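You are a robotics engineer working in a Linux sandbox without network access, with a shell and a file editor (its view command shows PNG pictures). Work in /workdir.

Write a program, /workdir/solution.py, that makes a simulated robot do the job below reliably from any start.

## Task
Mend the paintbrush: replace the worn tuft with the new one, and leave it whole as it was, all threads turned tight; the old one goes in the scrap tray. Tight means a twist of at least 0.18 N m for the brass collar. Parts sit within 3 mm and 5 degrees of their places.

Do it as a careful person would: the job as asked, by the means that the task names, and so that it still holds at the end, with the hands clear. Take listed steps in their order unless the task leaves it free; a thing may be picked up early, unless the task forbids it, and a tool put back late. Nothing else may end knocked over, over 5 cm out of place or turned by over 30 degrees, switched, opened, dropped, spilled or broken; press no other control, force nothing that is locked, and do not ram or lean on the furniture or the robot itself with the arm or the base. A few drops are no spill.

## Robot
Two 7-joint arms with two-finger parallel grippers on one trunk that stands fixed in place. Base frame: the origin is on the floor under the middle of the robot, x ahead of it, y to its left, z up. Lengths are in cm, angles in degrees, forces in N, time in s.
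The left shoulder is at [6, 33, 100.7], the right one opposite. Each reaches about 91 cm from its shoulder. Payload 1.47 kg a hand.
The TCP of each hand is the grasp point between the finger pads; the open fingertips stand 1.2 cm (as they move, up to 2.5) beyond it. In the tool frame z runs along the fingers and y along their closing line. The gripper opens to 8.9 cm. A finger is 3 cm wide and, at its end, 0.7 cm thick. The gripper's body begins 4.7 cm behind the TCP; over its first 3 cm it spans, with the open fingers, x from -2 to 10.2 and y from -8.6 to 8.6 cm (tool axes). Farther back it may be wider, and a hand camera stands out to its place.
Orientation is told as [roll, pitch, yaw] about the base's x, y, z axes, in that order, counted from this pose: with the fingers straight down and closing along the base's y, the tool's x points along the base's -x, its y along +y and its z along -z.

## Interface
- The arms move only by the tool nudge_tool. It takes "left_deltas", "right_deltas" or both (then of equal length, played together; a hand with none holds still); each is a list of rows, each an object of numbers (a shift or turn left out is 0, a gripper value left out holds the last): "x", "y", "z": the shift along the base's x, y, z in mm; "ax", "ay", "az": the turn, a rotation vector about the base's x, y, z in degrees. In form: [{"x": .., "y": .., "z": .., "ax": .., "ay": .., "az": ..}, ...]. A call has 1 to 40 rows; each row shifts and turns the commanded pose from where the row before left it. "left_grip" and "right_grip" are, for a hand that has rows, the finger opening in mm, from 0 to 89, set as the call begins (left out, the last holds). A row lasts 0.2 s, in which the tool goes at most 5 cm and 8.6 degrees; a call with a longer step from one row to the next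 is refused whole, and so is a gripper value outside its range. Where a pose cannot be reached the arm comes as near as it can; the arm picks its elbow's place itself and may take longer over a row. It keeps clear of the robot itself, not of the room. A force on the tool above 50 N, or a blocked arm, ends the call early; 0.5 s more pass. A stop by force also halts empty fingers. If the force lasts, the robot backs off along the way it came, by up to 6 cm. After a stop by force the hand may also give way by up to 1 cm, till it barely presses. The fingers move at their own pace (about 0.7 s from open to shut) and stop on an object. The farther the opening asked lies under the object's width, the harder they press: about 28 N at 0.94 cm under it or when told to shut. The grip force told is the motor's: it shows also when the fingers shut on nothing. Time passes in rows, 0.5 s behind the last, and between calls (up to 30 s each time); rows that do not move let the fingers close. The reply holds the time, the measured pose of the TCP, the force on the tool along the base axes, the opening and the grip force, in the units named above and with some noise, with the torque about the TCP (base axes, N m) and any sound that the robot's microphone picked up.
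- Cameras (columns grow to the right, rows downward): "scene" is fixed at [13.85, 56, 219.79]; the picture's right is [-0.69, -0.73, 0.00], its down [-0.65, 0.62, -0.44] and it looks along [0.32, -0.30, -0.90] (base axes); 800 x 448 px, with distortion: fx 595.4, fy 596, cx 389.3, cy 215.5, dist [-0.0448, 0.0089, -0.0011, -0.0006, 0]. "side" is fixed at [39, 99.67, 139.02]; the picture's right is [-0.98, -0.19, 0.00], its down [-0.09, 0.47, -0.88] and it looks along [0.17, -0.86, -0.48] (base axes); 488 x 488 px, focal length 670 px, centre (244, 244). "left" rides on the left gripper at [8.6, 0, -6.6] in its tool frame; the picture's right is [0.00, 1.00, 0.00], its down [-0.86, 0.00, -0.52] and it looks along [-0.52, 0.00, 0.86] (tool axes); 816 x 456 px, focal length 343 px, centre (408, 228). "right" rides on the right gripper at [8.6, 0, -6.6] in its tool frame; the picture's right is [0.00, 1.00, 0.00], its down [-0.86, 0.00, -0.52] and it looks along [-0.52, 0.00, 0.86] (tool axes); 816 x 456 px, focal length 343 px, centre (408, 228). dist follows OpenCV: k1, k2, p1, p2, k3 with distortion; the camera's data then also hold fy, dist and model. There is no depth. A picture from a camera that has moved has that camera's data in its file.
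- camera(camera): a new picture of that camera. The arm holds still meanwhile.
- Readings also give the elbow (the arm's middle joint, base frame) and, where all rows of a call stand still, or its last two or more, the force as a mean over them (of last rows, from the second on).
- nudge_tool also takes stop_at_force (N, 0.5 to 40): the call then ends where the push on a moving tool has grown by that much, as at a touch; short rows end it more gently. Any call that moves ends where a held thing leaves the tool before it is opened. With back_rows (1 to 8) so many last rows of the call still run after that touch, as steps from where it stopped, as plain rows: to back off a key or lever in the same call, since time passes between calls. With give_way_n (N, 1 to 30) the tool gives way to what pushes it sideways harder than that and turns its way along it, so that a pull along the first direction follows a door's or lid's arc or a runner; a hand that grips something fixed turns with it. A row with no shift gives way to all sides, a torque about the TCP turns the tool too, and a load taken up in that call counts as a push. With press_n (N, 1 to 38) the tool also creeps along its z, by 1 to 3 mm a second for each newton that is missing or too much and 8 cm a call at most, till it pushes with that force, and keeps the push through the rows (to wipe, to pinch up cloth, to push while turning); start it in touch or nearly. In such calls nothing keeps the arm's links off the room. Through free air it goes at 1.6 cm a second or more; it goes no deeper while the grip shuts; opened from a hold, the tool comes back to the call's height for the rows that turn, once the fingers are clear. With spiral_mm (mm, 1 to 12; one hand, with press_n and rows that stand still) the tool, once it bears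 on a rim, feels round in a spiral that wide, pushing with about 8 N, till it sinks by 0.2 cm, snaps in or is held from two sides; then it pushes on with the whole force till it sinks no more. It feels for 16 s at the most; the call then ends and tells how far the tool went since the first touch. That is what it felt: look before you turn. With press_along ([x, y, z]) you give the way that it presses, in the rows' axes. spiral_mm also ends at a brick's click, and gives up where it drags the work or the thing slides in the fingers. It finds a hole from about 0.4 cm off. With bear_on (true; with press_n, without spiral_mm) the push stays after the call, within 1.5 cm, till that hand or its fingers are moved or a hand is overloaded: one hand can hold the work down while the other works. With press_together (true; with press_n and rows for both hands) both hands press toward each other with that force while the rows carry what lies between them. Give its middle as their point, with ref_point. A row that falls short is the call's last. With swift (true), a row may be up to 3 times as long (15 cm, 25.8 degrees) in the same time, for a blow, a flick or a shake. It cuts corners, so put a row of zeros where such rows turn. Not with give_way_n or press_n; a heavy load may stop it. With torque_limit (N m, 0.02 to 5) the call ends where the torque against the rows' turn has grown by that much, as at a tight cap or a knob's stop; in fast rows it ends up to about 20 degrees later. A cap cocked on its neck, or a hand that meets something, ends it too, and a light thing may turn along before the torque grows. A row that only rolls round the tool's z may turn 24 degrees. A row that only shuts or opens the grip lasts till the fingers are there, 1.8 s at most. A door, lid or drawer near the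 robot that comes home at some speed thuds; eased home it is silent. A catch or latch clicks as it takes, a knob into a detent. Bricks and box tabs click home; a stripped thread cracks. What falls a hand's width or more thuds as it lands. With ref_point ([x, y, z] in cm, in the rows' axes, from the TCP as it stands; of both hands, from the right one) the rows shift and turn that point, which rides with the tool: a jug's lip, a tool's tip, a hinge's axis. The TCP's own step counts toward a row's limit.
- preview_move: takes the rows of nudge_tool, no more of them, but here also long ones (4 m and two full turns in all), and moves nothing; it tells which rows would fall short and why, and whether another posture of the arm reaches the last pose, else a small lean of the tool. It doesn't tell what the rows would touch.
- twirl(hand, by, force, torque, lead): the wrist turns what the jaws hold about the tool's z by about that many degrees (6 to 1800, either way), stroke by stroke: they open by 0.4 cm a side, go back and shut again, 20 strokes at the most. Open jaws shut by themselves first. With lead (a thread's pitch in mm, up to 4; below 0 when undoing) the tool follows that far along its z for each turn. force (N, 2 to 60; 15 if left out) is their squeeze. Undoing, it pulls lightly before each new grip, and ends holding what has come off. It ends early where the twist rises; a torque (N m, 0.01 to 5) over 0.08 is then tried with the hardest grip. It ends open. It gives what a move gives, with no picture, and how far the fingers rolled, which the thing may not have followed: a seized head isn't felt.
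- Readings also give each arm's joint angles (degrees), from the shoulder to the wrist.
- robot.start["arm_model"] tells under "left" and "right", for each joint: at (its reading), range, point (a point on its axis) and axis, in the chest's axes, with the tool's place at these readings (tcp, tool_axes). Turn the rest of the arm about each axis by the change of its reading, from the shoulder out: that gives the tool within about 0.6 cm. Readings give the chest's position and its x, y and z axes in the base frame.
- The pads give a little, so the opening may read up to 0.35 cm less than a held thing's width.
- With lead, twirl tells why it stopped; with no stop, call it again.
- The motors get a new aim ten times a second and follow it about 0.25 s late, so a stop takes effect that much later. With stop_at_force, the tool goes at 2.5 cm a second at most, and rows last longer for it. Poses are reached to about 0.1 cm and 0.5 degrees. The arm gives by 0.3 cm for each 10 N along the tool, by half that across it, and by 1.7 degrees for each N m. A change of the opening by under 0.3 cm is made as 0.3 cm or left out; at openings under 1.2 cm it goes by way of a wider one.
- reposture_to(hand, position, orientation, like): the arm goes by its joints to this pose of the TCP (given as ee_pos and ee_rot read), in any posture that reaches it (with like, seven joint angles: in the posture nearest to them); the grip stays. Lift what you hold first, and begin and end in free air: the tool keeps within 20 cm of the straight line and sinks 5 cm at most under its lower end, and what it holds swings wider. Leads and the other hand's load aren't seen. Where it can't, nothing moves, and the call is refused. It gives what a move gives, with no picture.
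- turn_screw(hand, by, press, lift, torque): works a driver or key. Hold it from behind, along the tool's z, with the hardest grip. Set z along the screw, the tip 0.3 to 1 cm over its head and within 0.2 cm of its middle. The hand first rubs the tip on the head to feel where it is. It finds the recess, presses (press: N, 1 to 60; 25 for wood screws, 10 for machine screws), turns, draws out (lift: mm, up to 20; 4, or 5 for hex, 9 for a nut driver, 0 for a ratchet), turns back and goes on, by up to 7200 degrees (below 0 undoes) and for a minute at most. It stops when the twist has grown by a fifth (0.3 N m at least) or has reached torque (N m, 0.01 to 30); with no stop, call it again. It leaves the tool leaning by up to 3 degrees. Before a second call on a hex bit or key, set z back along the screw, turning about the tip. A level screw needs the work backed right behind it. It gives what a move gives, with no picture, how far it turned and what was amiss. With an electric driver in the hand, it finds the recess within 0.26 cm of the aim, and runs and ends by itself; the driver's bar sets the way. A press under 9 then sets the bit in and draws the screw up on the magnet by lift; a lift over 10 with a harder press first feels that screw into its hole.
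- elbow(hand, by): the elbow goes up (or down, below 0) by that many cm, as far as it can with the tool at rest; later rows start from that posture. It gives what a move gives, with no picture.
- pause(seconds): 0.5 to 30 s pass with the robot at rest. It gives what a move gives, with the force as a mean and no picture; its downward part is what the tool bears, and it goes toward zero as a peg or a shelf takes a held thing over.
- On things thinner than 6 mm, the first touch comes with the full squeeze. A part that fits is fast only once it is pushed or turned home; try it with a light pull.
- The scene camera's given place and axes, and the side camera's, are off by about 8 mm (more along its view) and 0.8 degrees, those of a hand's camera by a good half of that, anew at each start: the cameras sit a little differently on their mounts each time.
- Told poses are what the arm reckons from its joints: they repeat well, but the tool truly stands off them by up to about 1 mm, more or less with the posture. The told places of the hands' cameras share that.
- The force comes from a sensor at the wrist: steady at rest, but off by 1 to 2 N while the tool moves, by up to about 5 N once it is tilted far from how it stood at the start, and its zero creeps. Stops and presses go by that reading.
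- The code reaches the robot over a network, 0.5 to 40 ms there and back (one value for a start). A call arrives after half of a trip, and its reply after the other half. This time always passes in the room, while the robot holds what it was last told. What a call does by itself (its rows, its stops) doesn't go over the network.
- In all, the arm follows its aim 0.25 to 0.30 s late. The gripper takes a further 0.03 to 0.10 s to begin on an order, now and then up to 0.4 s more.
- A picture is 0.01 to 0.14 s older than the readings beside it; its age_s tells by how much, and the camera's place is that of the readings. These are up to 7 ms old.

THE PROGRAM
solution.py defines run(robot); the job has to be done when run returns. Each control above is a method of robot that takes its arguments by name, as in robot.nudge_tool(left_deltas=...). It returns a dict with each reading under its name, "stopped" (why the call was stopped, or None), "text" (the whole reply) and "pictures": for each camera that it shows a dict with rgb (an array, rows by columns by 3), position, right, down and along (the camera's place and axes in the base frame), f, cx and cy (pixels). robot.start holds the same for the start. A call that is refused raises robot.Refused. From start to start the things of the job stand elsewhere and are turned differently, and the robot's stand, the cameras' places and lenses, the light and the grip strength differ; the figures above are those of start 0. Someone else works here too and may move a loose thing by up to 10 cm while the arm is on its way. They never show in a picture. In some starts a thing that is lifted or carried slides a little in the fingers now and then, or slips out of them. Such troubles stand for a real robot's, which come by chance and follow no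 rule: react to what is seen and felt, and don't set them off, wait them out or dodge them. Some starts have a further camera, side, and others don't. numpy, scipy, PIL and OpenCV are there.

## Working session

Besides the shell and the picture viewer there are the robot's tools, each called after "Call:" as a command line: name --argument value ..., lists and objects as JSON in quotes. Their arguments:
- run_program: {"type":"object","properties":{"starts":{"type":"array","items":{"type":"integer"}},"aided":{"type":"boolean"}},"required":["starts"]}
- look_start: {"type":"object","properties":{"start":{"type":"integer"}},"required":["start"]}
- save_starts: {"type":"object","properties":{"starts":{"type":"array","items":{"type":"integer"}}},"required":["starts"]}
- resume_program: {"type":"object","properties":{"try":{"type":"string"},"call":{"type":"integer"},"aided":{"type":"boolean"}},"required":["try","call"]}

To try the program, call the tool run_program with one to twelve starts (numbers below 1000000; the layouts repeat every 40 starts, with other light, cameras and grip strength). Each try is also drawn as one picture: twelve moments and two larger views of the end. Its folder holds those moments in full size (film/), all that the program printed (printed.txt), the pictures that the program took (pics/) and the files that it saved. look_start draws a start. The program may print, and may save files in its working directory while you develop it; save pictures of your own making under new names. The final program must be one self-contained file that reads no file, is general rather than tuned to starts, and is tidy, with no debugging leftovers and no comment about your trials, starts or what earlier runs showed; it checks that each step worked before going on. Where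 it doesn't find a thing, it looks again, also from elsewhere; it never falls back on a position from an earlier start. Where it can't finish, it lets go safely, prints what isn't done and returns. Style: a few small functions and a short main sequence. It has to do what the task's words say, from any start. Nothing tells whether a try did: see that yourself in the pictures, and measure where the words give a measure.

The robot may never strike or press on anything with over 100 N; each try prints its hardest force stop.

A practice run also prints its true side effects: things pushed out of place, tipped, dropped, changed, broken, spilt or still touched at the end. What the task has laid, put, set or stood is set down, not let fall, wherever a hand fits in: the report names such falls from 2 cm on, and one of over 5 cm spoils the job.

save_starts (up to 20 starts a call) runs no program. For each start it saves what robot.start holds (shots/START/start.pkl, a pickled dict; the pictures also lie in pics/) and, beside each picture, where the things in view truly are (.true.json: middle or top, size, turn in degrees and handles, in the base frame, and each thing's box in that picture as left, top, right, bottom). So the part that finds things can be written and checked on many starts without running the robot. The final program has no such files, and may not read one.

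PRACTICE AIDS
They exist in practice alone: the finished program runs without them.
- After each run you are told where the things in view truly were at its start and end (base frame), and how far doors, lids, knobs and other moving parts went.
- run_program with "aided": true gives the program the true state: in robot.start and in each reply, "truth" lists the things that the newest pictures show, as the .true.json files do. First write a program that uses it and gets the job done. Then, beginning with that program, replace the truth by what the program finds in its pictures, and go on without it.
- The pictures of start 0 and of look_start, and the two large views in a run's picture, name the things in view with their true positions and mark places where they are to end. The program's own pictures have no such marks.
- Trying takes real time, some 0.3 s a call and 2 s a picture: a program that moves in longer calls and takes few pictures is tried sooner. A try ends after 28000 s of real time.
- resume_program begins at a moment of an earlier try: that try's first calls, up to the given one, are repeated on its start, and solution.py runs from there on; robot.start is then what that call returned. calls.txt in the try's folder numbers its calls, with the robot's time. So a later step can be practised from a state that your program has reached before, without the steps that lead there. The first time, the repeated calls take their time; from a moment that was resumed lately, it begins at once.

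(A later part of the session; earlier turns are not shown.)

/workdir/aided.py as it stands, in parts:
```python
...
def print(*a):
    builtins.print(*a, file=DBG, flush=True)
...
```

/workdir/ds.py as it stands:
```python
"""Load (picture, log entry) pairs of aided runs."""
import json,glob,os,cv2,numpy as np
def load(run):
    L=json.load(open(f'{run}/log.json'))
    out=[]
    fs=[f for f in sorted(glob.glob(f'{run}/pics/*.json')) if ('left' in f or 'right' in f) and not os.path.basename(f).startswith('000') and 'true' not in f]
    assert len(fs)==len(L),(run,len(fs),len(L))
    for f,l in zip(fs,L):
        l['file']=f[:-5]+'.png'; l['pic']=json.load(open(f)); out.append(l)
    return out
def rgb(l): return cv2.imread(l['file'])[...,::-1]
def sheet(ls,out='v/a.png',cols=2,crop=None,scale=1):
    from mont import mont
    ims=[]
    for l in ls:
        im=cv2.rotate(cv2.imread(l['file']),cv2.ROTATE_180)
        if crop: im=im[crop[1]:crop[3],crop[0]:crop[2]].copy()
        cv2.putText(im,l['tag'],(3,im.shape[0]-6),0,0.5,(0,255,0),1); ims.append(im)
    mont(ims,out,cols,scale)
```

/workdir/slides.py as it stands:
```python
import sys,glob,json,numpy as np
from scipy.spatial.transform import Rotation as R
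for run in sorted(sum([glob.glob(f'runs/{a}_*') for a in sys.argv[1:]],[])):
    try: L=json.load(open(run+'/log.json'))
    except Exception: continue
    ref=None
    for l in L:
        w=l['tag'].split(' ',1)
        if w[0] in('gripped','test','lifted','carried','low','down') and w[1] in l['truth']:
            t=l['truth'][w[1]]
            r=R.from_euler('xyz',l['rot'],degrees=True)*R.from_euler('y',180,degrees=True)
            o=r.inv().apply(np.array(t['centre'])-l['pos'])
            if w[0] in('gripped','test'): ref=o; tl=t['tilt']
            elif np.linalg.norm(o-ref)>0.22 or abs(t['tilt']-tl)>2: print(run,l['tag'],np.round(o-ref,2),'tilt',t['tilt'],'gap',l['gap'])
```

Call:
run_program --starts '[17,18,19,20,21,22,23,24,25,26,27,28]' --aided true

```text
start 17: the program crashed; ended at 163 s after 134 calls; force stops 0; side effects: none; picture: runs/014_start17/film.png
truly, at the start (base frame, cm): new tuft middle [57.6, -16.2, 77.7], turned 17.0 degrees; twine bridle middle [60.0, 6.0, 87.9], turned -90.0 degrees; brass collar middle [60.0, 6.0, 85.8], turned -90.0 degrees; worn tuft middle [60.0, 6.0, 88.2], turned -90.0 degrees; scrap tray top [56.4, 19.9, 74.4], turned -83.0 degrees; scrap tray middle [56.4, 19.9, 75.3], turned -83.0 degrees; paintbrush handle middle [60.0, 6.0, 79.9], turned -90.0 degrees
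truly, at the end (base frame, cm): new tuft middle [57.6, -16.2, 77.7], turned 17.0 degrees; clamp ring middle [50.1, -3.0, 74.4], turned -101.0 degrees; twine bridle middle [49.0, 6.0, 74.9], turned -96.0 degrees; brass collar middle [60.1, -6.1, 75.1], turned -166.0 degrees; worn tuft middle [60.0, 6.0, 88.2], turned -90.0 degrees; scrap tray top [56.4, 19.9, 74.4], turned -83.0 degrees; paintbrush handle middle [60.0, 6.0, 79.9], turned -90.0 degrees; brush stock middle [51.1, -38.0, 75.1], turned -90.0 degrees; locking peg middle [64.1, -40.1, 76.5], turned -90.0 degrees; short cane middle [68.7, -44.2, 77.8], turned -90.0 degrees; scrap tray middle [56.4, 19.9, 75.3], turned -83.0 degrees; short cane middle [68.7, -40.1, 77.8], turned -90.0 degrees; locking peg middle [64.1, -31.9, 76.5], turned -90.0 degrees; short cane middle [68.7, -36.0, 77.8], turned -90.0 degrees; paintbrush leaflet middle [84.4, 6.0, 87.3], turned -90.0 degrees; brush yoke middle [52.0, -73.0, 74.5], turned -87.0 degrees
Traceback (most recent call last):
  File "solution.py", line 233, in run
    try: job(robot)
         ~~~^^^^^^^
  File "solution.py", line 280, in job
    tables(main, brush)
    ~~~~~~^^^^^^^^^^^^^
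  File "solution.py", line 230, in tables
    hand.move([*hand.pos[:2], 98], tilt=0)
    ~~~~~~~~~^^^^^^^^^^^^^^^^^^^^^^^^^^^^^
  File "solution.py", line 63, in move
    return self.play(rows, **options)
           ~~~~~~~~~^^^^^^^^^^^^^^^^^
  File "solution.py", line 50, in play
    self.reply = self.robot.nudge_tool(**{f"{self.side}_deltas": rows[k:k + 40]}, **options)
                 ~~~~~~~~~~~~~~~~~~~~~^^^^^^^^^^^^^^^^^^^^^^^^^^^^^^^^^^^^^^^^^^^^^^^^^^^^^^
Refused: row 1 steps farther than a row can; nothing moved

start 18: the program crashed; ended at 167 s after 137 calls; force stops 0; side effects: none; picture: runs/014_start18/film.png
truly, at the start (base frame, cm): new tuft middle [57.1, -17.6, 77.7], turned -7.0 degrees; twine bridle middle [60.0, 1.0, 87.9], turned -90.0 degrees; brass collar middle [60.0, 1.0, 85.8], turned -90.0 degrees; worn tuft middle [60.0, 1.0, 88.2], turned -90.0 degrees; scrap tray top [52.4, 14.6, 74.4], turned -86.0 degrees; paintbrush handle middle [60.0, 1.0, 79.9], turned -90.0 degrees; locking peg middle [64.1, -36.9, 76.5], turned -90.0 degrees; brush stock middle [51.1, -43.0, 75.1], turned -90.0 degrees; short cane middle [68.7, -32.8, 77.8], turned -90.0 degrees; short cane middle [68.7, -36.9, 77.8], turned -90.0 degrees; scrap tray middle [52.4, 14.6, 75.3], turned -86.0 degrees; short cane middle [68.7, -41.0, 77.8], turned -90.0 degrees; locking peg middle [64.1, -45.1, 76.5], turned -90.0 degrees; paintbrush leaflet middle [80.7, -5.8, 87.3], turned -88.0 degrees
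truly, at the end (base frame, cm): new tuft middle [57.1, -17.6, 77.7], turned -7.0 degrees; clamp ring middle [47.9, -17.0, 74.4], turned -59.0 degrees; twine bridle middle [49.1, 1.0, 74.9], turned -96.0 degrees; brass collar middle [50.2, -8.0, 75.1], turned 67.0 degrees; worn tuft middle [60.0, 1.0, 88.2], turned -90.0 degrees; scrap tray top [52.4, 14.6, 74.4], turned -86.0 degrees; paintbrush handle middle [60.0, 1.1, 79.9], turned -90.0 degrees; brush stock middle [51.1, -43.0, 75.1], turned -90.0 degrees; locking peg middle [64.1, -45.1, 76.5], turned -90.0 degrees; scrap tray middle [52.4, 14.6, 75.3], turned -86.0 degrees; short cane middle [68.7, -49.2, 77.8], turned -90.0 degrees; locking peg middle [64.1, -36.9, 76.5], turned -90.0 degrees; short cane middle [68.7, -45.1, 77.8], turned -90.0 degrees; short cane middle [68.7, -41.0, 77.8], turned -90.0 degrees; paintbrush leaflet middle [80.7, -5.8, 87.3], turned -88.0 degrees; short cane middle [68.7, -36.9, 77.8], turned -90.0 degrees
Traceback (most recent call last):
  File "solution.py", line 233, in run
    try: job(robot)
         ~~~^^^^^^^
  File "solution.py", line 280, in job
    tables(main, brush)
    ~~~~~~^^^^^^^^^^^^^
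  File "solution.py", line 230, in tables
    hand.move([*hand.pos[:2], 98], tilt=0)
    ~~~~~~~~~^^^^^^^^^^^^^^^^^^^^^^^^^^^^^
  File "solution.py", line 63, in move
    return self.play(rows, **options)
           ~~~~~~~~~^^^^^^^^^^^^^^^^^
  File "solution.py", line 50, in play
    self.reply = self.robot.nudge_tool(**{f"{self.side}_deltas": rows[k:k + 40]}, **options)
                 ~~~~~~~~~~~~~~~~~~~~~^^^^^^^^^^^^^^^^^^^^^^^^^^^^^^^^^^^^^^^^^^^^^^^^^^^^^^
Refused: row 1 steps farther than a row can; nothing moved

start 19: the program crashed; ended at 174 s after 143 calls; force stops 0; side effects: none; picture: runs/014_start19/film.png
truly, at the start (base frame, cm): new tuft middle [47.8, -12.3, 77.7], turned -159.0 degrees; twine bridle middle [60.0, -9.0, 87.9], turned -90.0 degrees; brass collar middle [60.0, -9.0, 85.8], turned -90.0 degrees; worn tuft middle [60.0, -9.0, 88.2], turned -90.0 degrees; scrap tray top [64.7, 5.1, 74.4], turned -94.0 degrees; paintbrush handle middle [60.0, -9.0, 79.9], turned -90.0 degrees; madder red t-shirt middle [48.2, 40.4, 76.6], its own corners (two of the hem, then the upper outer ends) [[50.0, 39.7, 74.1], [46.6, 45.5, 74.1], [44.4, 49.1, 74.5], [54.8, 33.1, 74.1]], the middle of its top edge [48.2, 51.9, 74.1], 24% lying open; scrap tray middle [64.7, 5.1, 75.3], turned -94.0 degrees; short cane middle [68.7, -42.8, 77.8], turned -90.0 degrees; locking peg middle [64.1, -46.9, 76.5], turned -90.0 degrees
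truly, at the end (base frame, cm): new tuft middle [47.8, -12.3, 77.7], turned -159.0 degrees; clamp ring middle [51.1, -21.0, 74.4], turned -97.0 degrees; twine bridle middle [60.0, -20.9, 74.9], turned -142.0 degrees; brass collar middle [49.1, -3.0, 75.1], turned -116.0 degrees; worn tuft middle [60.0, -9.0, 88.2], turned -89.0 degrees; scrap tray top [64.7, 5.1, 74.4], turned -94.0 degrees; paintbrush handle middle [60.0, -9.0, 79.9], turned -90.0 degrees; madder red t-shirt middle [48.2, 40.4, 76.6], its own corners (two of the hem, then the upper outer ends) [[50.0, 39.7, 74.1], [46.6, 45.5, 74.1], [44.4, 49.1, 74.5], [54.8, 33.1, 74.1]], the middle of its top edge [48.2, 51.9, 74.1], 24% lying open; scrap tray middle [64.7, 5.1, 75.3], turned -94.0 degrees; paintbrush leaflet middle [82.3, -4.1, 87.3], turned -92.0 degrees
Traceback (most recent call last):
  File "solution.py", line 233, in run
    try: job(robot)
         ~~~^^^^^^^
  File "solution.py", line 280, in job
    tables(main, brush)
    ~~~~~~^^^^^^^^^^^^^
  File "solution.py", line 230, in tables
    hand.move([*hand.pos[:2], 98], tilt=0)
    ~~~~~~~~~^^^^^^^^^^^^^^^^^^^^^^^^^^^^^
  File "solution.py", line 63, in move
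    return self.play(rows, **options)
           ~~~~~~~~~^^^^^^^^^^^^^^^^^
  File "solution.py", line 50, in play
    self.reply = self.robot.nudge_tool(**{f"{self.side}_deltas": rows[k:k + 40]}, **options)
                 ~~~~~~~~~~~~~~~~~~~~~^^^^^^^^^^^^^^^^^^^^^^^^^^^^^^^^^^^^^^^^^^^^^^^^^^^^^^
Refused: row 1 steps farther than a row can; nothing moved

start 20: the program crashed; ended at 171 s after 140 calls; force stops 0; side effects: none; picture: runs/014_start20/film.png
truly, at the start (base frame, cm): new tuft middle [56.6, -20.4, 77.7], turned 69.0 degrees; twine bridle middle [60.0, 1.0, 87.9], turned -90.0 degrees; brass collar middle [60.0, 1.0, 85.8], turned -90.0 degrees; worn tuft middle [60.0, 1.0, 88.2], turned -90.0 degrees; scrap tray top [53.0, 18.3, 74.4], turned -107.0 degrees; scrap tray middle [53.0, 18.3, 75.3], turned -107.0 degrees; paintbrush handle middle [60.0, 1.0, 79.9], turned -90.0 degrees
truly, at the end (base frame, cm): new tuft middle [56.6, -20.4, 77.7], turned 69.0 degrees; clamp ring middle [48.0, -8.0, 74.4], turned -103.0 degrees; twine bridle middle [49.0, 1.0, 74.9], turned -96.0 degrees; brass collar middle [56.9, -11.0, 75.1], turned 109.0 degrees; worn tuft middle [60.0, 1.0, 88.2], turned -89.0 degrees; scrap tray top [53.0, 18.3, 74.4], turned -107.0 degrees; paintbrush handle middle [60.0, 1.0, 79.9], turned -90.0 degrees; brush stock middle [51.1, -43.0, 75.1], turned -90.0 degrees; locking peg middle [64.1, -45.1, 76.5], turned -90.0 degrees; short cane middle [68.7, -49.2, 77.8], turned -90.0 degrees; locking peg middle [64.1, -36.9, 76.5], turned -90.0 degrees; short cane middle [68.7, -45.1, 77.8], turned -90.0 degrees; scrap tray middle [53.0, 18.3, 75.3], turned -107.0 degrees; short cane middle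 [68.7, -41.0, 77.8], turned -90.0 degrees; short cane middle [68.7, -36.9, 77.8], turned -90.0 degrees; paintbrush leaflet middle [80.8, -8.1, 87.3], turned -89.0 degrees
Traceback (most recent call last):
  File "solution.py", line 233, in run
    try: job(robot)
         ~~~^^^^^^^
  File "solution.py", line 280, in job
    tables(main, brush)
    ~~~~~~^^^^^^^^^^^^^
  File "solution.py", line 230, in tables
    hand.move([*hand.pos[:2], 98], tilt=0)
    ~~~~~~~~~^^^^^^^^^^^^^^^^^^^^^^^^^^^^^
  File "solution.py", line 63, in move
    return self.play(rows, **options)
           ~~~~~~~~~^^^^^^^^^^^^^^^^^
  File "solution.py", line 50, in play
    self.reply = self.robot.nudge_tool(**{f"{self.side}_deltas": rows[k:k + 40]}, **options)
                 ~~~~~~~~~~~~~~~~~~~~~^^^^^^^^^^^^^^^^^^^^^^^^^^^^^^^^^^^^^^^^^^^^^^^^^^^^^^
Refused: row 1 steps farther than a row can; nothing moved

start 21: the program crashed; ended at 172 s after 142 calls; force stops 0; side effects: none; picture: runs/014_start21/film.png
truly, at the start (base frame, cm): new tuft middle [60.0, -9.5, 77.7], turned 74.0 degrees; twine bridle middle [60.0, 1.0, 87.9], turned -90.0 degrees; brass collar middle [60.0, 1.0, 85.8], turned -90.0 degrees; worn tuft middle [60.0, 1.0, 88.2], turned -90.0 degrees; scrap tray top [50.8, 18.4, 74.4], turned -109.0 degrees; scrap tray middle [50.8, 18.4, 75.3], turned -109.0 degrees; paintbrush handle middle [60.0, 1.0, 79.9], turned -90.0 degrees; locking peg middle [64.1, -36.9, 76.5], turned -90.0 degrees; brush stock middle [51.1, -43.0, 75.1], turned -90.0 degrees; short cane middle [68.7, -32.8, 77.8], turned -90.0 degrees; short cane middle [68.7, -36.9, 77.8], turned -90.0 degrees
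truly, at the end (base frame, cm): new tuft middle [60.0, -9.5, 77.7], turned 74.0 degrees; clamp ring middle [50.0, -8.1, 74.4], turned -99.0 degrees; twine bridle middle [49.0, 0.9, 74.9], turned -96.0 degrees; brass collar middle [64.2, 12.9, 75.1], turned 110.0 degrees; worn tuft middle [60.0, 1.1, 88.2], turned -88.0 degrees; scrap tray top [50.8, 18.4, 74.4], turned -109.0 degrees; paintbrush handle middle [60.0, 1.0, 79.9], turned -89.0 degrees; brush stock middle [51.1, -43.0, 75.1], turned -90.0 degrees; locking peg middle [64.1, -45.1, 76.5], turned -90.0 degrees; short cane middle [68.7, -49.2, 77.8], turned -90.0 degrees; locking peg middle [64.1, -36.9, 76.5], turned -90.0 degrees; short cane middle [68.7, -45.1, 77.8], turned -90.0 degrees; scrap tray middle [50.8, 18.4, 75.3], turned -109.0 degrees; short cane middle [68.7, -41.0, 77.8], turned -90.0 degrees; paintbrush leaflet middle [81.7, 2.2, 87.3], turned -84.0 degrees; short cane middle [68.7, -36.9, 77.8], turned -90.0 degrees
Traceback (most recent call last):
  File "solution.py", line 233, in run
    try: job(robot)
         ~~~^^^^^^^
  File "solution.py", line 280, in job
    tables(main, brush)
    ~~~~~~^^^^^^^^^^^^^
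  File "solution.py", line 230, in tables
    hand.move([*hand.pos[:2], 98], tilt=0)
    ~~~~~~~~~^^^^^^^^^^^^^^^^^^^^^^^^^^^^^
  File "solution.py", line 63, in move
    return self.play(rows, **options)
           ~~~~~~~~~^^^^^^^^^^^^^^^^^
  File "solution.py", line 50, in play
    self.reply = self.robot.nudge_tool(**{f"{self.side}_deltas": rows[k:k + 40]}, **options)
                 ~~~~~~~~~~~~~~~~~~~~~^^^^^^^^^^^^^^^^^^^^^^^^^^^^^^^^^^^^^^^^^^^^^^^^^^^^^^
Refused: row 1 steps farther than a row can; nothing moved

start 22: the program crashed; ended at 172 s after 142 calls; force stops 0; side effects: none; picture: runs/014_start22/film.png
truly, at the start (base frame, cm): new tuft middle [57.8, -25.0, 77.7], turned 107.0 degrees; twine bridle middle [60.0, 1.0, 87.9], turned -90.0 degrees; brass collar middle [60.0, 1.0, 85.8], turned -90.0 degrees; worn tuft middle [60.0, 1.0, 88.2], turned -90.0 degrees; scrap tray top [57.1, 18.1, 74.4], turned -114.0 degrees; paintbrush handle middle [60.0, 1.0, 79.9], turned -90.0 degrees; scrap tray middle [57.1, 18.1, 75.3], turned -114.0 degrees
truly, at the end (base frame, cm): new tuft middle [57.8, -25.0, 77.7], turned 107.0 degrees; clamp ring middle [48.1, -8.1, 74.4], turned -103.0 degrees; twine bridle middle [49.0, 1.0, 74.9], turned -96.0 degrees; brass collar middle [57.1, -11.0, 75.1], turned 109.0 degrees; worn tuft middle [60.1, 1.0, 88.2], turned -91.0 degrees; scrap tray top [57.1, 18.1, 74.4], turned -114.0 degrees; paintbrush handle middle [60.0, 1.0, 79.9], turned -90.0 degrees; brush stock middle [51.1, -43.0, 75.1], turned -90.0 degrees; locking peg middle [64.1, -45.1, 76.5], turned -90.0 degrees; short cane middle [68.7, -49.2, 77.8], turned -90.0 degrees; locking peg middle [64.1, -36.9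, 76.5], turned -90.0 degrees; short cane middle [68.7, -45.1, 77.8], turned -90.0 degrees; scrap tray middle [57.1, 18.1, 75.3], turned -114.0 degrees; short cane middle [68.7, -41.0, 77.8], turned -90.0 degrees; paintbrush leaflet middle [81.6, 4.6, 87.3], turned -88.0 degrees; short cane middle [68.7, -36.9, 77.8], turned -90.0 degrees
Traceback (most recent call last):
  File "solution.py", line 233, in run
    try: job(robot)
         ~~~^^^^^^^
  File "solution.py", line 280, in job
    tables(main, brush)
    ~~~~~~^^^^^^^^^^^^^
  File "solution.py", line 230, in tables
    hand.move([*hand.pos[:2], 98], tilt=0)
    ~~~~~~~~~^^^^^^^^^^^^^^^^^^^^^^^^^^^^^
  File "solution.py", line 63, in move
    return self.play(rows, **options)
           ~~~~~~~~~^^^^^^^^^^^^^^^^^
  File "solution.py", line 50, in play
    self.reply = self.robot.nudge_tool(**{f"{self.side}_deltas": rows[k:k + 40]}, **options)
                 ~~~~~~~~~~~~~~~~~~~~~^^^^^^^^^^^^^^^^^^^^^^^^^^^^^^^^^^^^^^^^^^^^^^^^^^^^^^
Refused: row 1 steps farther than a row can; nothing moved

start 23: the program crashed; ended at 169 s after 130 calls; force stops 0; side effects: none; picture: runs/014_start23/film.png
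truly, at the start (base frame, cm): new tuft middle [63.9, -18.7, 77.7], turned 132.0 degrees; twine bridle middle [60.0, -9.0, 87.9], turned -90.0 degrees; brass collar middle [60.0, -9.0, 85.8], turned -90.0 degrees; worn tuft middle [60.0, -9.0, 88.2], turned -90.0 degrees; scrap tray top [62.7, 8.9, 74.4], turned -69.0 degrees; paintbrush handle middle [60.0, -9.0, 79.9], turned -90.0 degrees; scrap tray middle [62.7, 8.9, 75.3], turned -69.0 degrees
truly, at the end (base frame, cm): new tuft middle [63.9, -18.7, 77.7], turned 132.0 degrees; clamp ring middle [49.9, 0.0, 74.4], turned -77.0 degrees; twine bridle middle [49.0, -8.9, 74.9], turned -85.0 degrees; brass collar middle [55.0, -21.0, 75.1], turned -6.0 degrees; worn tuft middle [60.0, -9.0, 88.2], turned -90.0 degrees; scrap tray top [62.7, 8.9, 74.4], turned -69.0 degrees; paintbrush handle middle [60.0, -9.0, 79.9], turned -90.0 degrees; madder red t-shirt middle [48.2, 40.4, 76.6], its own corners (two of the hem, then the upper outer ends) [[50.0, 39.7, 74.1], [46.6, 45.5, 74.1], [44.4, 49.1, 74.5], [54.8, 33.1, 74.1]], the middle of its top edge [48.2, 51.9, 74.1], 24% lying open; scrap tray middle [62.7, 8.9, 75.3], turned -69.0 degrees; paintbrush leaflet middle [84.1, -11.6, 87.3], turned -91.0 degrees
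Traceback (most recent call last):
  File "solution.py", line 233, in run
    try: job(robot)
         ~~~^^^^^^^
  File "solution.py", line 280, in job
    tables(main, brush)
    ~~~~~~^^^^^^^^^^^^^
  File "solution.py", line 230, in tables
    hand.move([*hand.pos[:2], 98], tilt=0)
    ~~~~~~~~~^^^^^^^^^^^^^^^^^^^^^^^^^^^^^
  File "solution.py", line 63, in move
    return self.play(rows, **options)
           ~~~~~~~~~^^^^^^^^^^^^^^^^^
  File "solution.py", line 50, in play
    self.reply = self.robot.nudge_tool(**{f"{self.side}_deltas": rows[k:k + 40]}, **options)
                 ~~~~~~~~~~~~~~~~~~~~~^^^^^^^^^^^^^^^^^^^^^^^^^^^^^^^^^^^^^^^^^^^^^^^^^^^^^^
Refused: row 1 steps farther than a row can; nothing moved

start 24: the program crashed; ended at 167 s after 140 calls; force stops 0; side effects: none; picture: runs/014_start24/film.png
truly, at the start (base frame, cm): new tuft middle [56.7, -11.6, 77.7], turned -70.0 degrees; twine bridle middle [60.0, 1.0, 87.9], turned -90.0 degrees; brass collar middle [60.0, 1.0, 85.8], turned -90.0 degrees; worn tuft middle [60.0, 1.0, 88.2], turned -90.0 degrees; scrap tray top [55.3, 13.9, 74.4], turned -59.0 degrees; paintbrush handle middle [60.0, 1.0, 79.9], turned -90.0 degrees; scrap tray middle [55.3, 13.9, 75.3], turned -59.0 degrees; locking peg middle [64.1, -36.9, 76.5], turned -90.0 degrees; brush stock middle [51.1, -43.0, 75.1], turned -90.0 degrees; short cane middle [68.7, -32.8, 77.8], turned -90.0 degrees; short cane middle [68.7, -36.9, 77.8], turned -90.0 degrees
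truly, at the end (base frame, cm): new tuft middle [56.7, -11.6, 77.7], turned -70.0 degrees; clamp ring middle [49.0, -17.0, 74.4], turned -29.0 degrees; twine bridle middle [49.0, 1.1, 74.9], turned -96.0 degrees; brass collar middle [48.0, -8.0, 75.1], turned 56.0 degrees; worn tuft middle [60.0, 1.0, 88.2], turned -90.0 degrees; scrap tray top [55.3, 13.9, 74.4], turned -59.0 degrees; paintbrush handle middle [60.0, 1.0, 79.9], turned -90.0 degrees; brush stock middle [51.1, -43.0, 75.1], turned -90.0 degrees; locking peg middle [64.1, -45.1, 76.5], turned -90.0 degrees; scrap tray middle [55.3, 13.9, 75.3], turned -59.0 degrees; short cane middle [68.7, -49.2, 77.8], turned -90.0 degrees; locking peg middle [64.1, -36.9, 76.5], turned -90.0 degrees; short cane middle [68.7, -45.1, 77.8], turned -90.0 degrees; short cane middle [68.7, -41.0, 77.8], turned -90.0 degrees; short cane middle [68.7, -36.9, 77.8], turned -90.0 degrees; paintbrush leaflet middle [82.7, 0.5, 87.3], turned -93.0 degrees
Traceback (most recent call last):
  File "solution.py", line 233, in run
    try: job(robot)
         ~~~^^^^^^^
  File "solution.py", line 280, in job
    tables(main, brush)
    ~~~~~~^^^^^^^^^^^^^
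  File "solution.py", line 230, in tables
    hand.move([*hand.pos[:2], 98], tilt=0)
    ~~~~~~~~~^^^^^^^^^^^^^^^^^^^^^^^^^^^^^
  File "solution.py", line 63, in move
    return self.play(rows, **options)
           ~~~~~~~~~^^^^^^^^^^^^^^^^^
  File "solution.py", line 50, in play
    self.reply = self.robot.nudge_tool(**{f"{self.side}_deltas": rows[k:k + 40]}, **options)
                 ~~~~~~~~~~~~~~~~~~~~~^^^^^^^^^^^^^^^^^^^^^^^^^^^^^^^^^^^^^^^^^^^^^^^^^^^^^^
Refused: row 1 steps farther than a row can; nothing moved

start 25: the program crashed; ended at 167 s after 140 calls; force stops 0; side effects: none; picture: runs/014_start25/film.png
truly, at the start (base frame, cm): new tuft middle [57.4, 14.3, 77.7], turned -30.0 degrees; twine bridle middle [65.0, 11.0, 87.9], turned -90.0 degrees; brass collar middle [65.0, 11.0, 85.8], turned -90.0 degrees; worn tuft middle [65.0, 11.0, 88.2], turned -90.0 degrees; scrap tray top [58.0, 28.0, 74.4], turned -105.0 degrees; scrap tray middle [58.0, 28.0, 75.3], turned -105.0 degrees; paintbrush handle middle [65.0, 11.0, 79.9], turned -90.0 degrees
truly, at the end (base frame, cm): new tuft middle [57.4, 14.3, 77.7], turned -30.0 degrees; clamp ring middle [55.1, -2.9, 74.4], turned -45.0 degrees; twine bridle middle [63.9, -0.8, 74.9], turned -40.0 degrees; brass collar middle [54.0, 6.0, 75.1], turned 90.0 degrees; worn tuft middle [65.0, 11.0, 88.2], turned -89.0 degrees; scrap tray top [58.0, 28.0, 74.4], turned -105.0 degrees; paintbrush handle middle [65.0, 11.0, 79.9], turned -90.0 degrees; scrap tray middle [58.0, 28.0, 75.3], turned -105.0 degrees; paintbrush leaflet middle [84.4, 9.3, 87.3], turned -88.0 degrees; brush stock middle [56.1, -33.0, 75.1], turned -90.0 degrees; brush yoke middle [57.0, -68.0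, 74.5], turned -87.0 degrees; locking peg middle [69.1, -35.1, 76.5], turned -90.0 degrees; short cane middle [73.7, -39.2, 77.8], turned -90.0 degrees; short cane middle [73.7, -35.1, 77.8], turned -90.0 degrees; locking peg middle [69.1, -26.9, 76.5], turned -90.0 degrees; short cane middle [73.7, -31.0, 77.8], turned -90.0 degrees
Traceback (most recent call last):
  File "solution.py", line 233, in run
    try: job(robot)
         ~~~^^^^^^^
  File "solution.py", line 280, in job
    tables(main, brush)
    ~~~~~~^^^^^^^^^^^^^
  File "solution.py", line 230, in tables
    hand.move([*hand.pos[:2], 98], tilt=0)
    ~~~~~~~~~^^^^^^^^^^^^^^^^^^^^^^^^^^^^^
  File "solution.py", line 63, in move
    return self.play(rows, **options)
           ~~~~~~~~~^^^^^^^^^^^^^^^^^
  File "solution.py", line 50, in play
    self.reply = self.robot.nudge_tool(**{f"{self.side}_deltas": rows[k:k + 40]}, **options)
                 ~~~~~~~~~~~~~~~~~~~~~^^^^^^^^^^^^^^^^^^^^^^^^^^^^^^^^^^^^^^^^^^^^^^^^^^^^^^
Refused: row 1 steps farther than a row can; nothing moved

start 26: the program crashed; ended at 163 s after 144 calls; force stops 0; side effects: none; picture: runs/014_start26/film.png
truly, at the start (base frame, cm): new tuft middle [50.9, -8.0, 77.7], turned 85.0 degrees; twine bridle middle [65.0, -9.0, 87.9], turned -90.0 degrees; brass collar middle [65.0, -9.0, 85.8], turned -90.0 degrees; worn tuft middle [65.0, -9.0, 88.2], turned -90.0 degrees; scrap tray top [56.5, 6.4, 74.4], turned -76.0 degrees; scrap tray middle [56.5, 6.4, 75.3], turned -76.0 degrees; paintbrush handle middle [65.0, -9.0, 79.9], turned -90.0 degrees; madder red t-shirt middle [53.2, 40.4, 76.6], its own corners (two of the hem, then the upper outer ends) [[55.0, 39.7, 74.1], [51.6, 45.5, 74.1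], [49.4, 49.1, 74.5], [59.8, 33.1, 74.1]], the middle of its top edge [53.2, 51.9, 74.1], 24% lying open
truly, at the end (base frame, cm): new tuft middle [50.9, -8.0, 77.7], turned 85.0 degrees; clamp ring middle [57.0, -25.9, 74.4], turned -116.0 degrees; twine bridle middle [65.0, -20.9, 74.9], turned -141.0 degrees; brass collar middle [54.9, -17.0, 75.1], turned -82.0 degrees; worn tuft middle [65.0, -9.0, 88.2], turned -91.0 degrees; scrap tray top [56.5, 6.4, 74.4], turned -76.0 degrees; paintbrush handle middle [65.0, -9.0, 79.9], turned -90.0 degrees; madder red t-shirt middle [53.2, 40.4, 76.6], its own corners (two of the hem, then the upper outer ends) [[55.0, 39.7, 74.1], [51.6, 45.5, 74.1], [49.4, 49.1, 74.5], [59.8, 33.1, 74.1]], the middle of its top edge [53.2, 51.9, 74.1], 24% lying open; paintbrush leaflet middle [86.4, -6.3, 87.3], turned -89.0 degrees; scrap tray middle [56.5, 6.4, 75.3], turned -76.0 degrees; short cane middle [73.7, -42.8, 77.8], turned -90.0 degrees; locking peg middle [69.1, -46.9, 76.5], turned -90.0 degrees; short cane middle [73.7, -46.9, 77.8], turned -90.0 degrees
Traceback (most recent call last):
  File "solution.py", line 233, in run
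    try: job(robot)
         ~~~^^^^^^^
  File "solution.py", line 280, in job
    tables(main, brush)
    ~~~~~~^^^^^^^^^^^^^
  File "solution.py", line 230, in tables
    hand.move([*hand.pos[:2], 98], tilt=0)
    ~~~~~~~~~^^^^^^^^^^^^^^^^^^^^^^^^^^^^^
  File "solution.py", line 63, in move
    return self.play(rows, **options)
           ~~~~~~~~~^^^^^^^^^^^^^^^^^
  File "solution.py", line 50, in play
    self.reply = self.robot.nudge_tool(**{f"{self.side}_deltas": rows[k:k + 40]}, **options)
                 ~~~~~~~~~~~~~~~~~~~~~^^^^^^^^^^^^^^^^^^^^^^^^^^^^^^^^^^^^^^^^^^^^^^^^^^^^^^
Refused: row 1 steps farther than a row can; nothing moved

start 27: the program crashed; ended at 176 s after 140 calls; force stops 0; side effects: none; picture: runs/014_start27/film.png
truly, at the start (base frame, cm): new tuft middle [49.3, -1.0, 77.7], turned -90.0 degrees; twine bridle middle [60.0, 6.0, 87.9], turned -90.0 degrees; brass collar middle [60.0, 6.0, 85.8], turned -90.0 degrees; worn tuft middle [60.0, 6.0, 88.2], turned -90.0 degrees; scrap tray top [53.0, 22.7, 74.4], turned -76.0 degrees; scrap tray middle [53.0, 22.7, 75.3], turned -76.0 degrees; paintbrush handle middle [60.0, 6.0, 79.9], turned -90.0 degrees
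truly, at the end (base frame, cm): new tuft middle [49.3, -1.0, 77.7], turned -90.0 degrees; clamp ring middle [52.0, -10.0, 74.4], turned -94.0 degrees; twine bridle middle [49.0, 8.1, 74.9], turned -133.0 degrees; brass collar middle [60.0, -6.1, 75.1], turned 135.0 degrees; worn tuft middle [60.0, 6.1, 88.2], turned -89.0 degrees; scrap tray top [53.0, 22.7, 74.4], turned -76.0 degrees; paintbrush handle middle [60.0, 6.0, 79.9], turned -90.0 degrees; brush stock middle [51.1, -38.0, 75.1], turned -90.0 degrees; locking peg middle [64.1, -40.1, 76.5], turned -90.0 degrees; short cane middle [68.7, -44.2, 77.8], turned -90.0 degrees; short cane middle [68.7, -40.1, 77.8], turned -90.0 degrees; scrap tray middle [53.0, 22.7, 75.3], turned -76.0 degrees; locking peg middle [64.1, -31.9, 76.5], turned -90.0 degrees; short cane middle [68.7, -36.0, 77.8], turned -90.0 degrees; paintbrush leaflet middle [82.8, 4.6, 87.3], turned -85.0 degrees; brush yoke middle [52.0, -73.0, 74.5], turned -87.0 degrees
Traceback (most recent call last):
  File "solution.py", line 233, in run
    try: job(robot)
         ~~~^^^^^^^
  File "solution.py", line 280, in job
    tables(main, brush)
    ~~~~~~^^^^^^^^^^^^^
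  File "solution.py", line 230, in tables
    hand.move([*hand.pos[:2], 98], tilt=0)
    ~~~~~~~~~^^^^^^^^^^^^^^^^^^^^^^^^^^^^^
  File "solution.py", line 63, in move
    return self.play(rows, **options)
           ~~~~~~~~~^^^^^^^^^^^^^^^^^
  File "solution.py", line 50, in play
    self.reply = self.robot.nudge_tool(**{f"{self.side}_deltas": rows[k:k + 40]}, **options)
                 ~~~~~~~~~~~~~~~~~~~~~^^^^^^^^^^^^^^^^^^^^^^^^^^^^^^^^^^^^^^^^^^^^^^^^^^^^^^
Refused: row 1 steps farther than a row can; nothing moved

start 28: the program crashed; ended at 166 s after 143 calls; force stops 0; side effects: none; picture: runs/014_start28/film.png
truly, at the start (base frame, cm): new tuft middle [57.4, -14.1, 77.7], turned -7.0 degrees; twine bridle middle [60.0, 1.0, 87.9], turned -90.0 degrees; brass collar middle [60.0, 1.0, 85.8], turned -90.0 degrees; worn tuft middle [60.0, 1.0, 88.2], turned -90.0 degrees; scrap tray top [50.3, 16.9, 74.4], turned -106.0 degrees; scrap tray middle [50.3, 16.9, 75.3], turned -106.0 degrees; paintbrush handle middle [60.0, 1.0, 79.9], turned -90.0 degrees; madder red t-shirt middle [48.2, 50.4, 76.6], its own corners (two of the hem, then the upper outer ends) [[50.0, 49.7, 74.1], [46.6, 55.5, 74.1], [44.4, 59.1, 74.5], [54.8, 43.1, 74.1]], the middle of its top edge [48.1, 61.9, 74.1], 24% lying open
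truly, at the end (base frame, cm): new tuft middle [57.4, -14.1, 77.7], turned -7.0 degrees; clamp ring middle [50.0, -8.1, 74.4], turned -99.0 degrees; twine bridle middle [49.0, 1.0, 74.9], turned -96.0 degrees; brass collar middle [64.1, 13.0, 75.1], turned 111.0 degrees; worn tuft middle [60.0, 1.0, 88.2], turned -90.0 degrees; scrap tray top [50.3, 16.9, 74.4], turned -106.0 degrees; paintbrush handle middle [60.0, 1.0, 80.0], turned -90.0 degrees; brush stock middle [51.1, -43.0, 75.1], turned -90.0 degrees; locking peg middle [64.1, -45.1, 76.5], turned -90.0 degrees; short cane middle [68.7, -49.2, 77.8], turned -90.0 degrees; scrap tray middle [50.3, 16.9, 75.3], turned -106.0 degrees; locking peg middle [64.1, -36.9, 76.5], turned -90.0 degrees; short cane middle [68.7, -45.1, 77.8], turned -90.0 degrees; short cane middle [68.7, -41.0, 77.8], turned -90.0 degrees; short cane middle [68.7, -36.9, 77.8], turned -90.0 degrees; short cane middle [68.7, -32.8, 77.8], turned -90.0 degrees
Traceback (most recent call last):
  File "solution.py", line 233, in run
    try: job(robot)
         ~~~^^^^^^^
  File "solution.py", line 280, in job
    tables(main, brush)
    ~~~~~~^^^^^^^^^^^^^
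  File "solution.py", line 230, in tables
    hand.move([*hand.pos[:2], 98], tilt=0)
    ~~~~~~~~~^^^^^^^^^^^^^^^^^^^^^^^^^^^^^
  File "solution.py", line 63, in move
    return self.play(rows, **options)
           ~~~~~~~~~^^^^^^^^^^^^^^^^^
  File "solution.py", line 50, in play
    self.reply = self.robot.nudge_tool(**{f"{self.side}_deltas": rows[k:k + 40]}, **options)
                 ~~~~~~~~~~~~~~~~~~~~~^^^^^^^^^^^^^^^^^^^^^^^^^^^^^^^^^^^^^^^^^^^^^^^^^^^^^^
Refused: row 1 steps farther than a row can; nothing moved
```

```bash
cd /workdir && python - <<'E'
import json
for s in (17,19,25):
    L=json.load(open(f'runs/014_start{s}/log.json'))
    for l in L[-3:]: print(s,l['tag'],l['side'],l['pos'],l['rot'])
E
tail -3 runs/014_start17/debug.txt; tail -4 runs/014_start17/calls.txt | cut -c1-400; python slides.py 014; grep -h "MOVED\|LOST" runs/014*/printed.txt
```

```text
17 placed clamp ring left [49.97, -3.0, 95.28] [0.2, -0.1, -14.1]
17 table left [53.96, 17.95, 104.14] [-0.2, 24.6, 20.1]
17 table left [53.96, 3.76, 103.91] [0.1, 25.1, 0.3]
19 placed clamp ring right [51.09, -20.94, 95.4] [0.2, 0.2, -9.9]
19 table right [53.93, -20.91, 104.04] [0.0, 25.0, -20.0]
19 table right [53.97, -4.31, 103.9] [-0.2, 25.0, 2.8]
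25 placed clamp ring left [54.99, -3.04, 95.3] [-0.1, -0.3, 48.6]
25 table left [58.98, 22.98, 103.91] [0.0, 25.1, 20.0]
25 table left [58.92, 14.85, 103.92] [-0.1, 24.8, 8.9]
down -0.10 l t 155.5 [50.07, -3.08, 76.48] [0.0, 0.4, -14.6] F [0.2, -0.2, -0.3] Tz 0.01 gap 3.6 24.3 J [41, 35, -2, 104, 2, 42, -157] stopped in row 6 (left hand): the force on the tool changed by as much as was asked; the c
   in hand down clamp ring [-0.02  0.08  1.98] tilt 0 gap 3.6
   placed [50.1, -3.0, 74.4] 0
130 161.4 s nudge_tool
131 161.5 s camera
132 163.3 s nudge_tool
133 163.4 s camera
runs/014_start25 low brass collar [ 0.12  0.19 -0.07] tilt 0 gap 4.47
runs/014_start26 carried brass collar [-0.01 -0.02  0.63] tilt 0 gap 4.48
runs/014_start26 low brass collar [ 0.04 -0.03  0.64] tilt 0 gap 4.48
runs/014_start26 down brass collar [ 0.   -0.11  0.55] tilt 0 gap 4.48
```

```bash
cd /workdir && python - <<'E'
import json,glob,numpy as np
rows=[]
for s in range(40):
    T={}
    for f in glob.glob(f'shots/{s}/pics/*.true.json'):
        d=json.load(open(f)); d=d if isinstance(d,list) else d.get('things',d)
        for t in d:
            if 'centre' in t: T[t['name']]=t
    for f in glob.glob(f'runs/*_start{s}/log.json'):
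        for l in json.load(open(f))[:8]:
            for k,t in l['truth'].items(): T.setdefault(k,t)
    b=np.array([T[n] for n in ('brass collar','worn tuft','twine bridle') if n in T][0]['centre'][:2])
    n=np.array(T['new tuft']['centre'][:2]) if 'new tuft' in T else np.array([np.nan]*2)
    tr=np.array(T['scrap tray']['centre'][:2])
    if 'paintbrush leaflet' in T:
        l=T['paintbrush leaflet']; a=np.radians(l['yaw']+90); u=np.array([np.cos(a),np.sin(a)]); c=np.array(l['centre'][:2]); foot=c-u*l['size'][1]/2
        ex=f"leaf foot-brush {(foot-b)@u:.1f} tuft-foot {(foot-n)@u:.1f} lat {(n-c)@[-u[1],u[0]]:.0f} yaw {l['yaw']+90}"
    else: ex=''
    print(s,b,'tuft',np.round(n-b,1),'tray',np.round(tr-b,1),'t-t %.1f'%np.linalg.norm(n-tr),ex)
E
```

```text
0 [65.  6.] tuft [ 1.9 12. ] tray [-9. 18.] t-t 12.4 leaf foot-brush 13.8 tuft-foot 12.7 lat 10 yaw -4.0
1 [60.  6.] tuft [  6.2 -21.5] tray [ 2.7 19. ] t-t 40.7 leaf foot-brush 11.6 tuft-foot 7.7 lat -13 yaw 6.0
2 [60.  1.] tuft [ -6.6 -16.3] tray [-8.3 12.1] t-t 28.5 
3 [65.  1.] tuft [-8.  10.2] tray [ 2.1 18.8] t-t 13.3 leaf foot-brush 13.2 tuft-foot 21.8 lat 12 yaw -4.0
4 [60.  1.] tuft [  3.9 -11.8] tray [ 4.5 16. ] t-t 27.8 leaf foot-brush 15.0 tuft-foot 10.9 lat -11 yaw -1.0
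5 [60.  1.] tuft [  2.1 -15.1] tray [-10.9  14.5] t-t 32.3 leaf foot-brush 12.6 tuft-foot 9.2 lat -11 yaw -5.0
6 [65. -4.] tuft [  7.1 -20.6] tray [-5.2 16.1] t-t 38.7 leaf foot-brush 13.9 tuft-foot 6.8 lat -13 yaw 0.0
7 [60.  1.] tuft [0.5 9.1] tray [ -2.2 -14.2] t-t 23.5 leaf foot-brush 13.6 tuft-foot 13.3 lat 9 yaw -1.0Traceback (most recent call last):
  File "<stdin>", line 14, in <module>
KeyError: 'scrap tray'
```

```bash
cd /workdir && cat > layouts.py <<'E'
import json,glob,numpy as np
def truth(s):
    T={}
    for f in glob.glob(f'shots/{s}/pics/*.true.json'):
        d=json.load(open(f)); d=d if isinstance(d,list) else d.get('things',d)
        for t in d:
            if 'centre' in t: T[t['name']]=t
    for f in glob.glob(f'runs/*_start{s}/log.json'):
        for l in json.load(open(f))[:8]:
            for k,t in l['truth'].items(): T.setdefault(k,t)
    return T
if __name__=='__main__':
  for s in range(8,40):
    T=truth(s); nan=dict(centre=[np.nan]*3)
    b=np.array([T[n] for n in ('brass collar','worn tuft','twine bridle') if n in T][0]['centre'][:2])
    n=np.array(T.get('new tuft',nan)['centre'][:2]); tr=np.array(T.get('scrap tray',nan)['centre'][:2]); ex=''
    if 'paintbrush leaflet' in T:
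        l=T['paintbrush leaflet']; a=np.radians(l['yaw']+90); u=np.array([np.cos(a),np.sin(a)]); c=np.array(l['centre'][:2]); foot=c-u*l['size'][1]/2
        ex=f"f-b {(foot-b)@u:.0f} t-f {(foot-n)@u:.1f}"
    print(s,b.astype(int),np.round(n-b),np.round(tr-b),ex)
E
python layouts.py
cat > screws.py <<'E'
from ds import *
from scipy.optimize import least_squares
from scipy.spatial.transform import Rotation as R
def blobs(im):
    f=cv2.GaussianBlur(im.astype(np.float32),(0,0),.7)+4
    y=np.log(f[...,1]/f[...,2])
    m=(y>.55).astype(np.uint8)
    n,lab,st,c=cv2.connectedComponentsWithStats(m)
    return np.array([c[i] for i in range(1,n) if 25<st[i,4]<400 and st[i,4]>.55*st[i,2]*st[i,3]])
for run in sorted(glob.glob('runs/014_*'))[:6]:
  L=load(run); b=np.array(L[7]['truth']['brass collar']['centre'][:2])
  side=L[7]['side']; obs=[]
  def proj(p,P,q):
      A=np.array([p['right'],p['down'],p['along']]); d=(P-np.array(p['position']))@A.T
      d=R.from_rotvec(q[3:6]).apply(d)+q[:3]
      return d[:,:2]/d[:,2:]*p['f']+[p['cx'],p['cy']]
  S=np.array([[1,1],[1,-1],[-1,1],[-1,-1]])
  def pts(q): return np.c_[q[6:8]+R.from_euler('z',q[11]).apply(np.c_[S*q[8:10],np.zeros(4)])[:,:2],np.full(4,q[10])]
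  q=np.r_[np.zeros(6),b,2.7,3.9,79,0]
  V=[(l['pic'],blobs(rgb(l))) for l in L if l['side']==side and l['tag'].split()[0] in('calib','high','around','placed','low','survey')]
  for gate in (25,12,5,3):
      M=[]
      for p,B in V:
          if len(B)==0: continue
          for k,u in enumerate(proj(p,pts(q),q)):
              d=np.linalg.norm(B-u,axis=1)
              if d.min()<gate: M.append((p,k,B[d.argmin()]))
      r=least_squares(lambda q:np.r_[np.concatenate([proj(p,pts(q),q)[k]-u for p,k,u in M]),q[:3]/.5*.3],q,loss='soft_l1',f_scale=.5); q=r.x
  print(run,side,len(M),'rms %.2f'%r.fun.std(),'cam',np.round(q[:3],2),np.round(np.degrees(q[3:6]),2),'blk',np.round(q[6:8]-b,2),'half',np.round(q[8:10],3),'z %.2f'%q[10],'yaw %.2f'%np.degrees(q[11]))
E
python screws.py
```

```text
8 [65 -4] [-6. -8.] [nan nan] 
9 [60 11] [8. 2.] [-4. 13.] f-b 14 t-f 6.7
10 [60 -9] [-13.  10.] [-2. 16.] f-b 12 t-f 24.0
11 [65  1] [ -1. -12.] [-1. 18.] f-b 12 t-f 11.5
12 [65  1] [-8.  5.] [-5. 18.] 
13 [60 -4] [ -7. -22.] [ 1. 19.] f-b 12 t-f 16.4
14 [65  1] [ -6. -15.] [-10.  15.] 
15 [65 -9] [9. 7.] [-6. 16.] f-b 14 t-f 3.9
16 [60 -9] [10.  2.] [-2. 20.] f-b 15 t-f 5.2
17 [60  6] [ -2. -22.] [-4. 14.] f-b 15 t-f 17.1
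18 [60  1] [ -3. -19.] [-8. 14.] f-b 11 t-f 14.3
19 [60 -9] [-12.  -3.] [ 5. 14.] f-b 12 t-f 24.5
20 [60  1] [ -3. -21.] [-7. 17.] f-b 11 t-f 14.8
21 [60  1] [  0. -10.] [-9. 17.] f-b 12 t-f 13.2
22 [60  1] [ -2. -26.] [-3. 17.] f-b 12 t-f 15.2
23 [60 -9] [  4. -10.] [ 3. 18.] f-b 14 t-f 10.4
24 [60  1] [ -3. -13.] [-5. 13.] f-b 13 t-f 15.7
25 [65 11] [-8.  3.] [-7. 17.] f-b 10 t-f 17.2
26 [65 -9] [-14.   1.] [-8. 15.] f-b 12 t-f 25.9
27 [60  6] [-11.  -7.] [-7. 17.] f-b 13 t-f 24.2
28 [60  1] [ -3. -15.] [-10.  16.] f-b 15 t-f 16.7
29 [60  6] [  3. -26.] [-4. 15.] 
30 [60 -9] [6. 5.] [-3. 18.] 
31 [60  1] [ 10. -23.] [-10.  12.] 
32 [65  1] [  4. -14.] [nan nan] 
33 [60 -4] [ -6. -13.] [-8. 13.] 
34 [60 -9] [-8.  9.] [ 1. 19.] 
35 [65  6] [  4. -12.] [-7. 17.] 
36 [60  1] [ -0. -18.] [-3. 18.] 
37 [60 -9] [  4. -10.] [-11.  13.] f-b 14 t-f 9.9
38 [60  1] [-14. -14.] [nan nan] 
39 [65  1] [ 4. -8.] [-2. 16.] 
runs/014_start17 left 43 rms 0.26 cam [-0.13 -0.54 -0.15] [0.29 0.24 0.01] blk [-0.06 -0.04] half [2.791 3.795] z 79.06 yaw -0.05
runs/014_start18 left 44 rms 0.34 cam [ 0.11 -0.41 -0.73] [-0.15  0.14 -0.17] blk [ 0.01 -0.  ] half [2.793 3.789] z 79.04 yaw 0.07
runs/014_start19 right 44 rms 0.50 cam [-0.09  0.12  0.12] [-0.   -0.47  0.26] blk [ 0. -0.] half [2.799 3.801] z 78.95 yaw 0.04
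runs/014_start20 left 47 rms 0.39 cam [-0.35  0.29 -0.36] [-0.13 -0.04 -0.35] blk [ 0.02 -0.01] half [2.796 3.795] z 78.97 yaw -0.09
runs/014_start21 left 42 rms 0.21 cam [-0.14 -0.54  0.13] [ 0.31 -0.1   0.08] blk [-0.02  0.15] half [2.792 3.794] z 78.90 yaw 0.09
runs/014_start22 left 45 rms 0.24 cam [-0.22  0.18  0.18] [-0.16  0.2  -0.56] blk [-0.04  0.05] half [2.791 3.793] z 78.97 yaw 0.00
```

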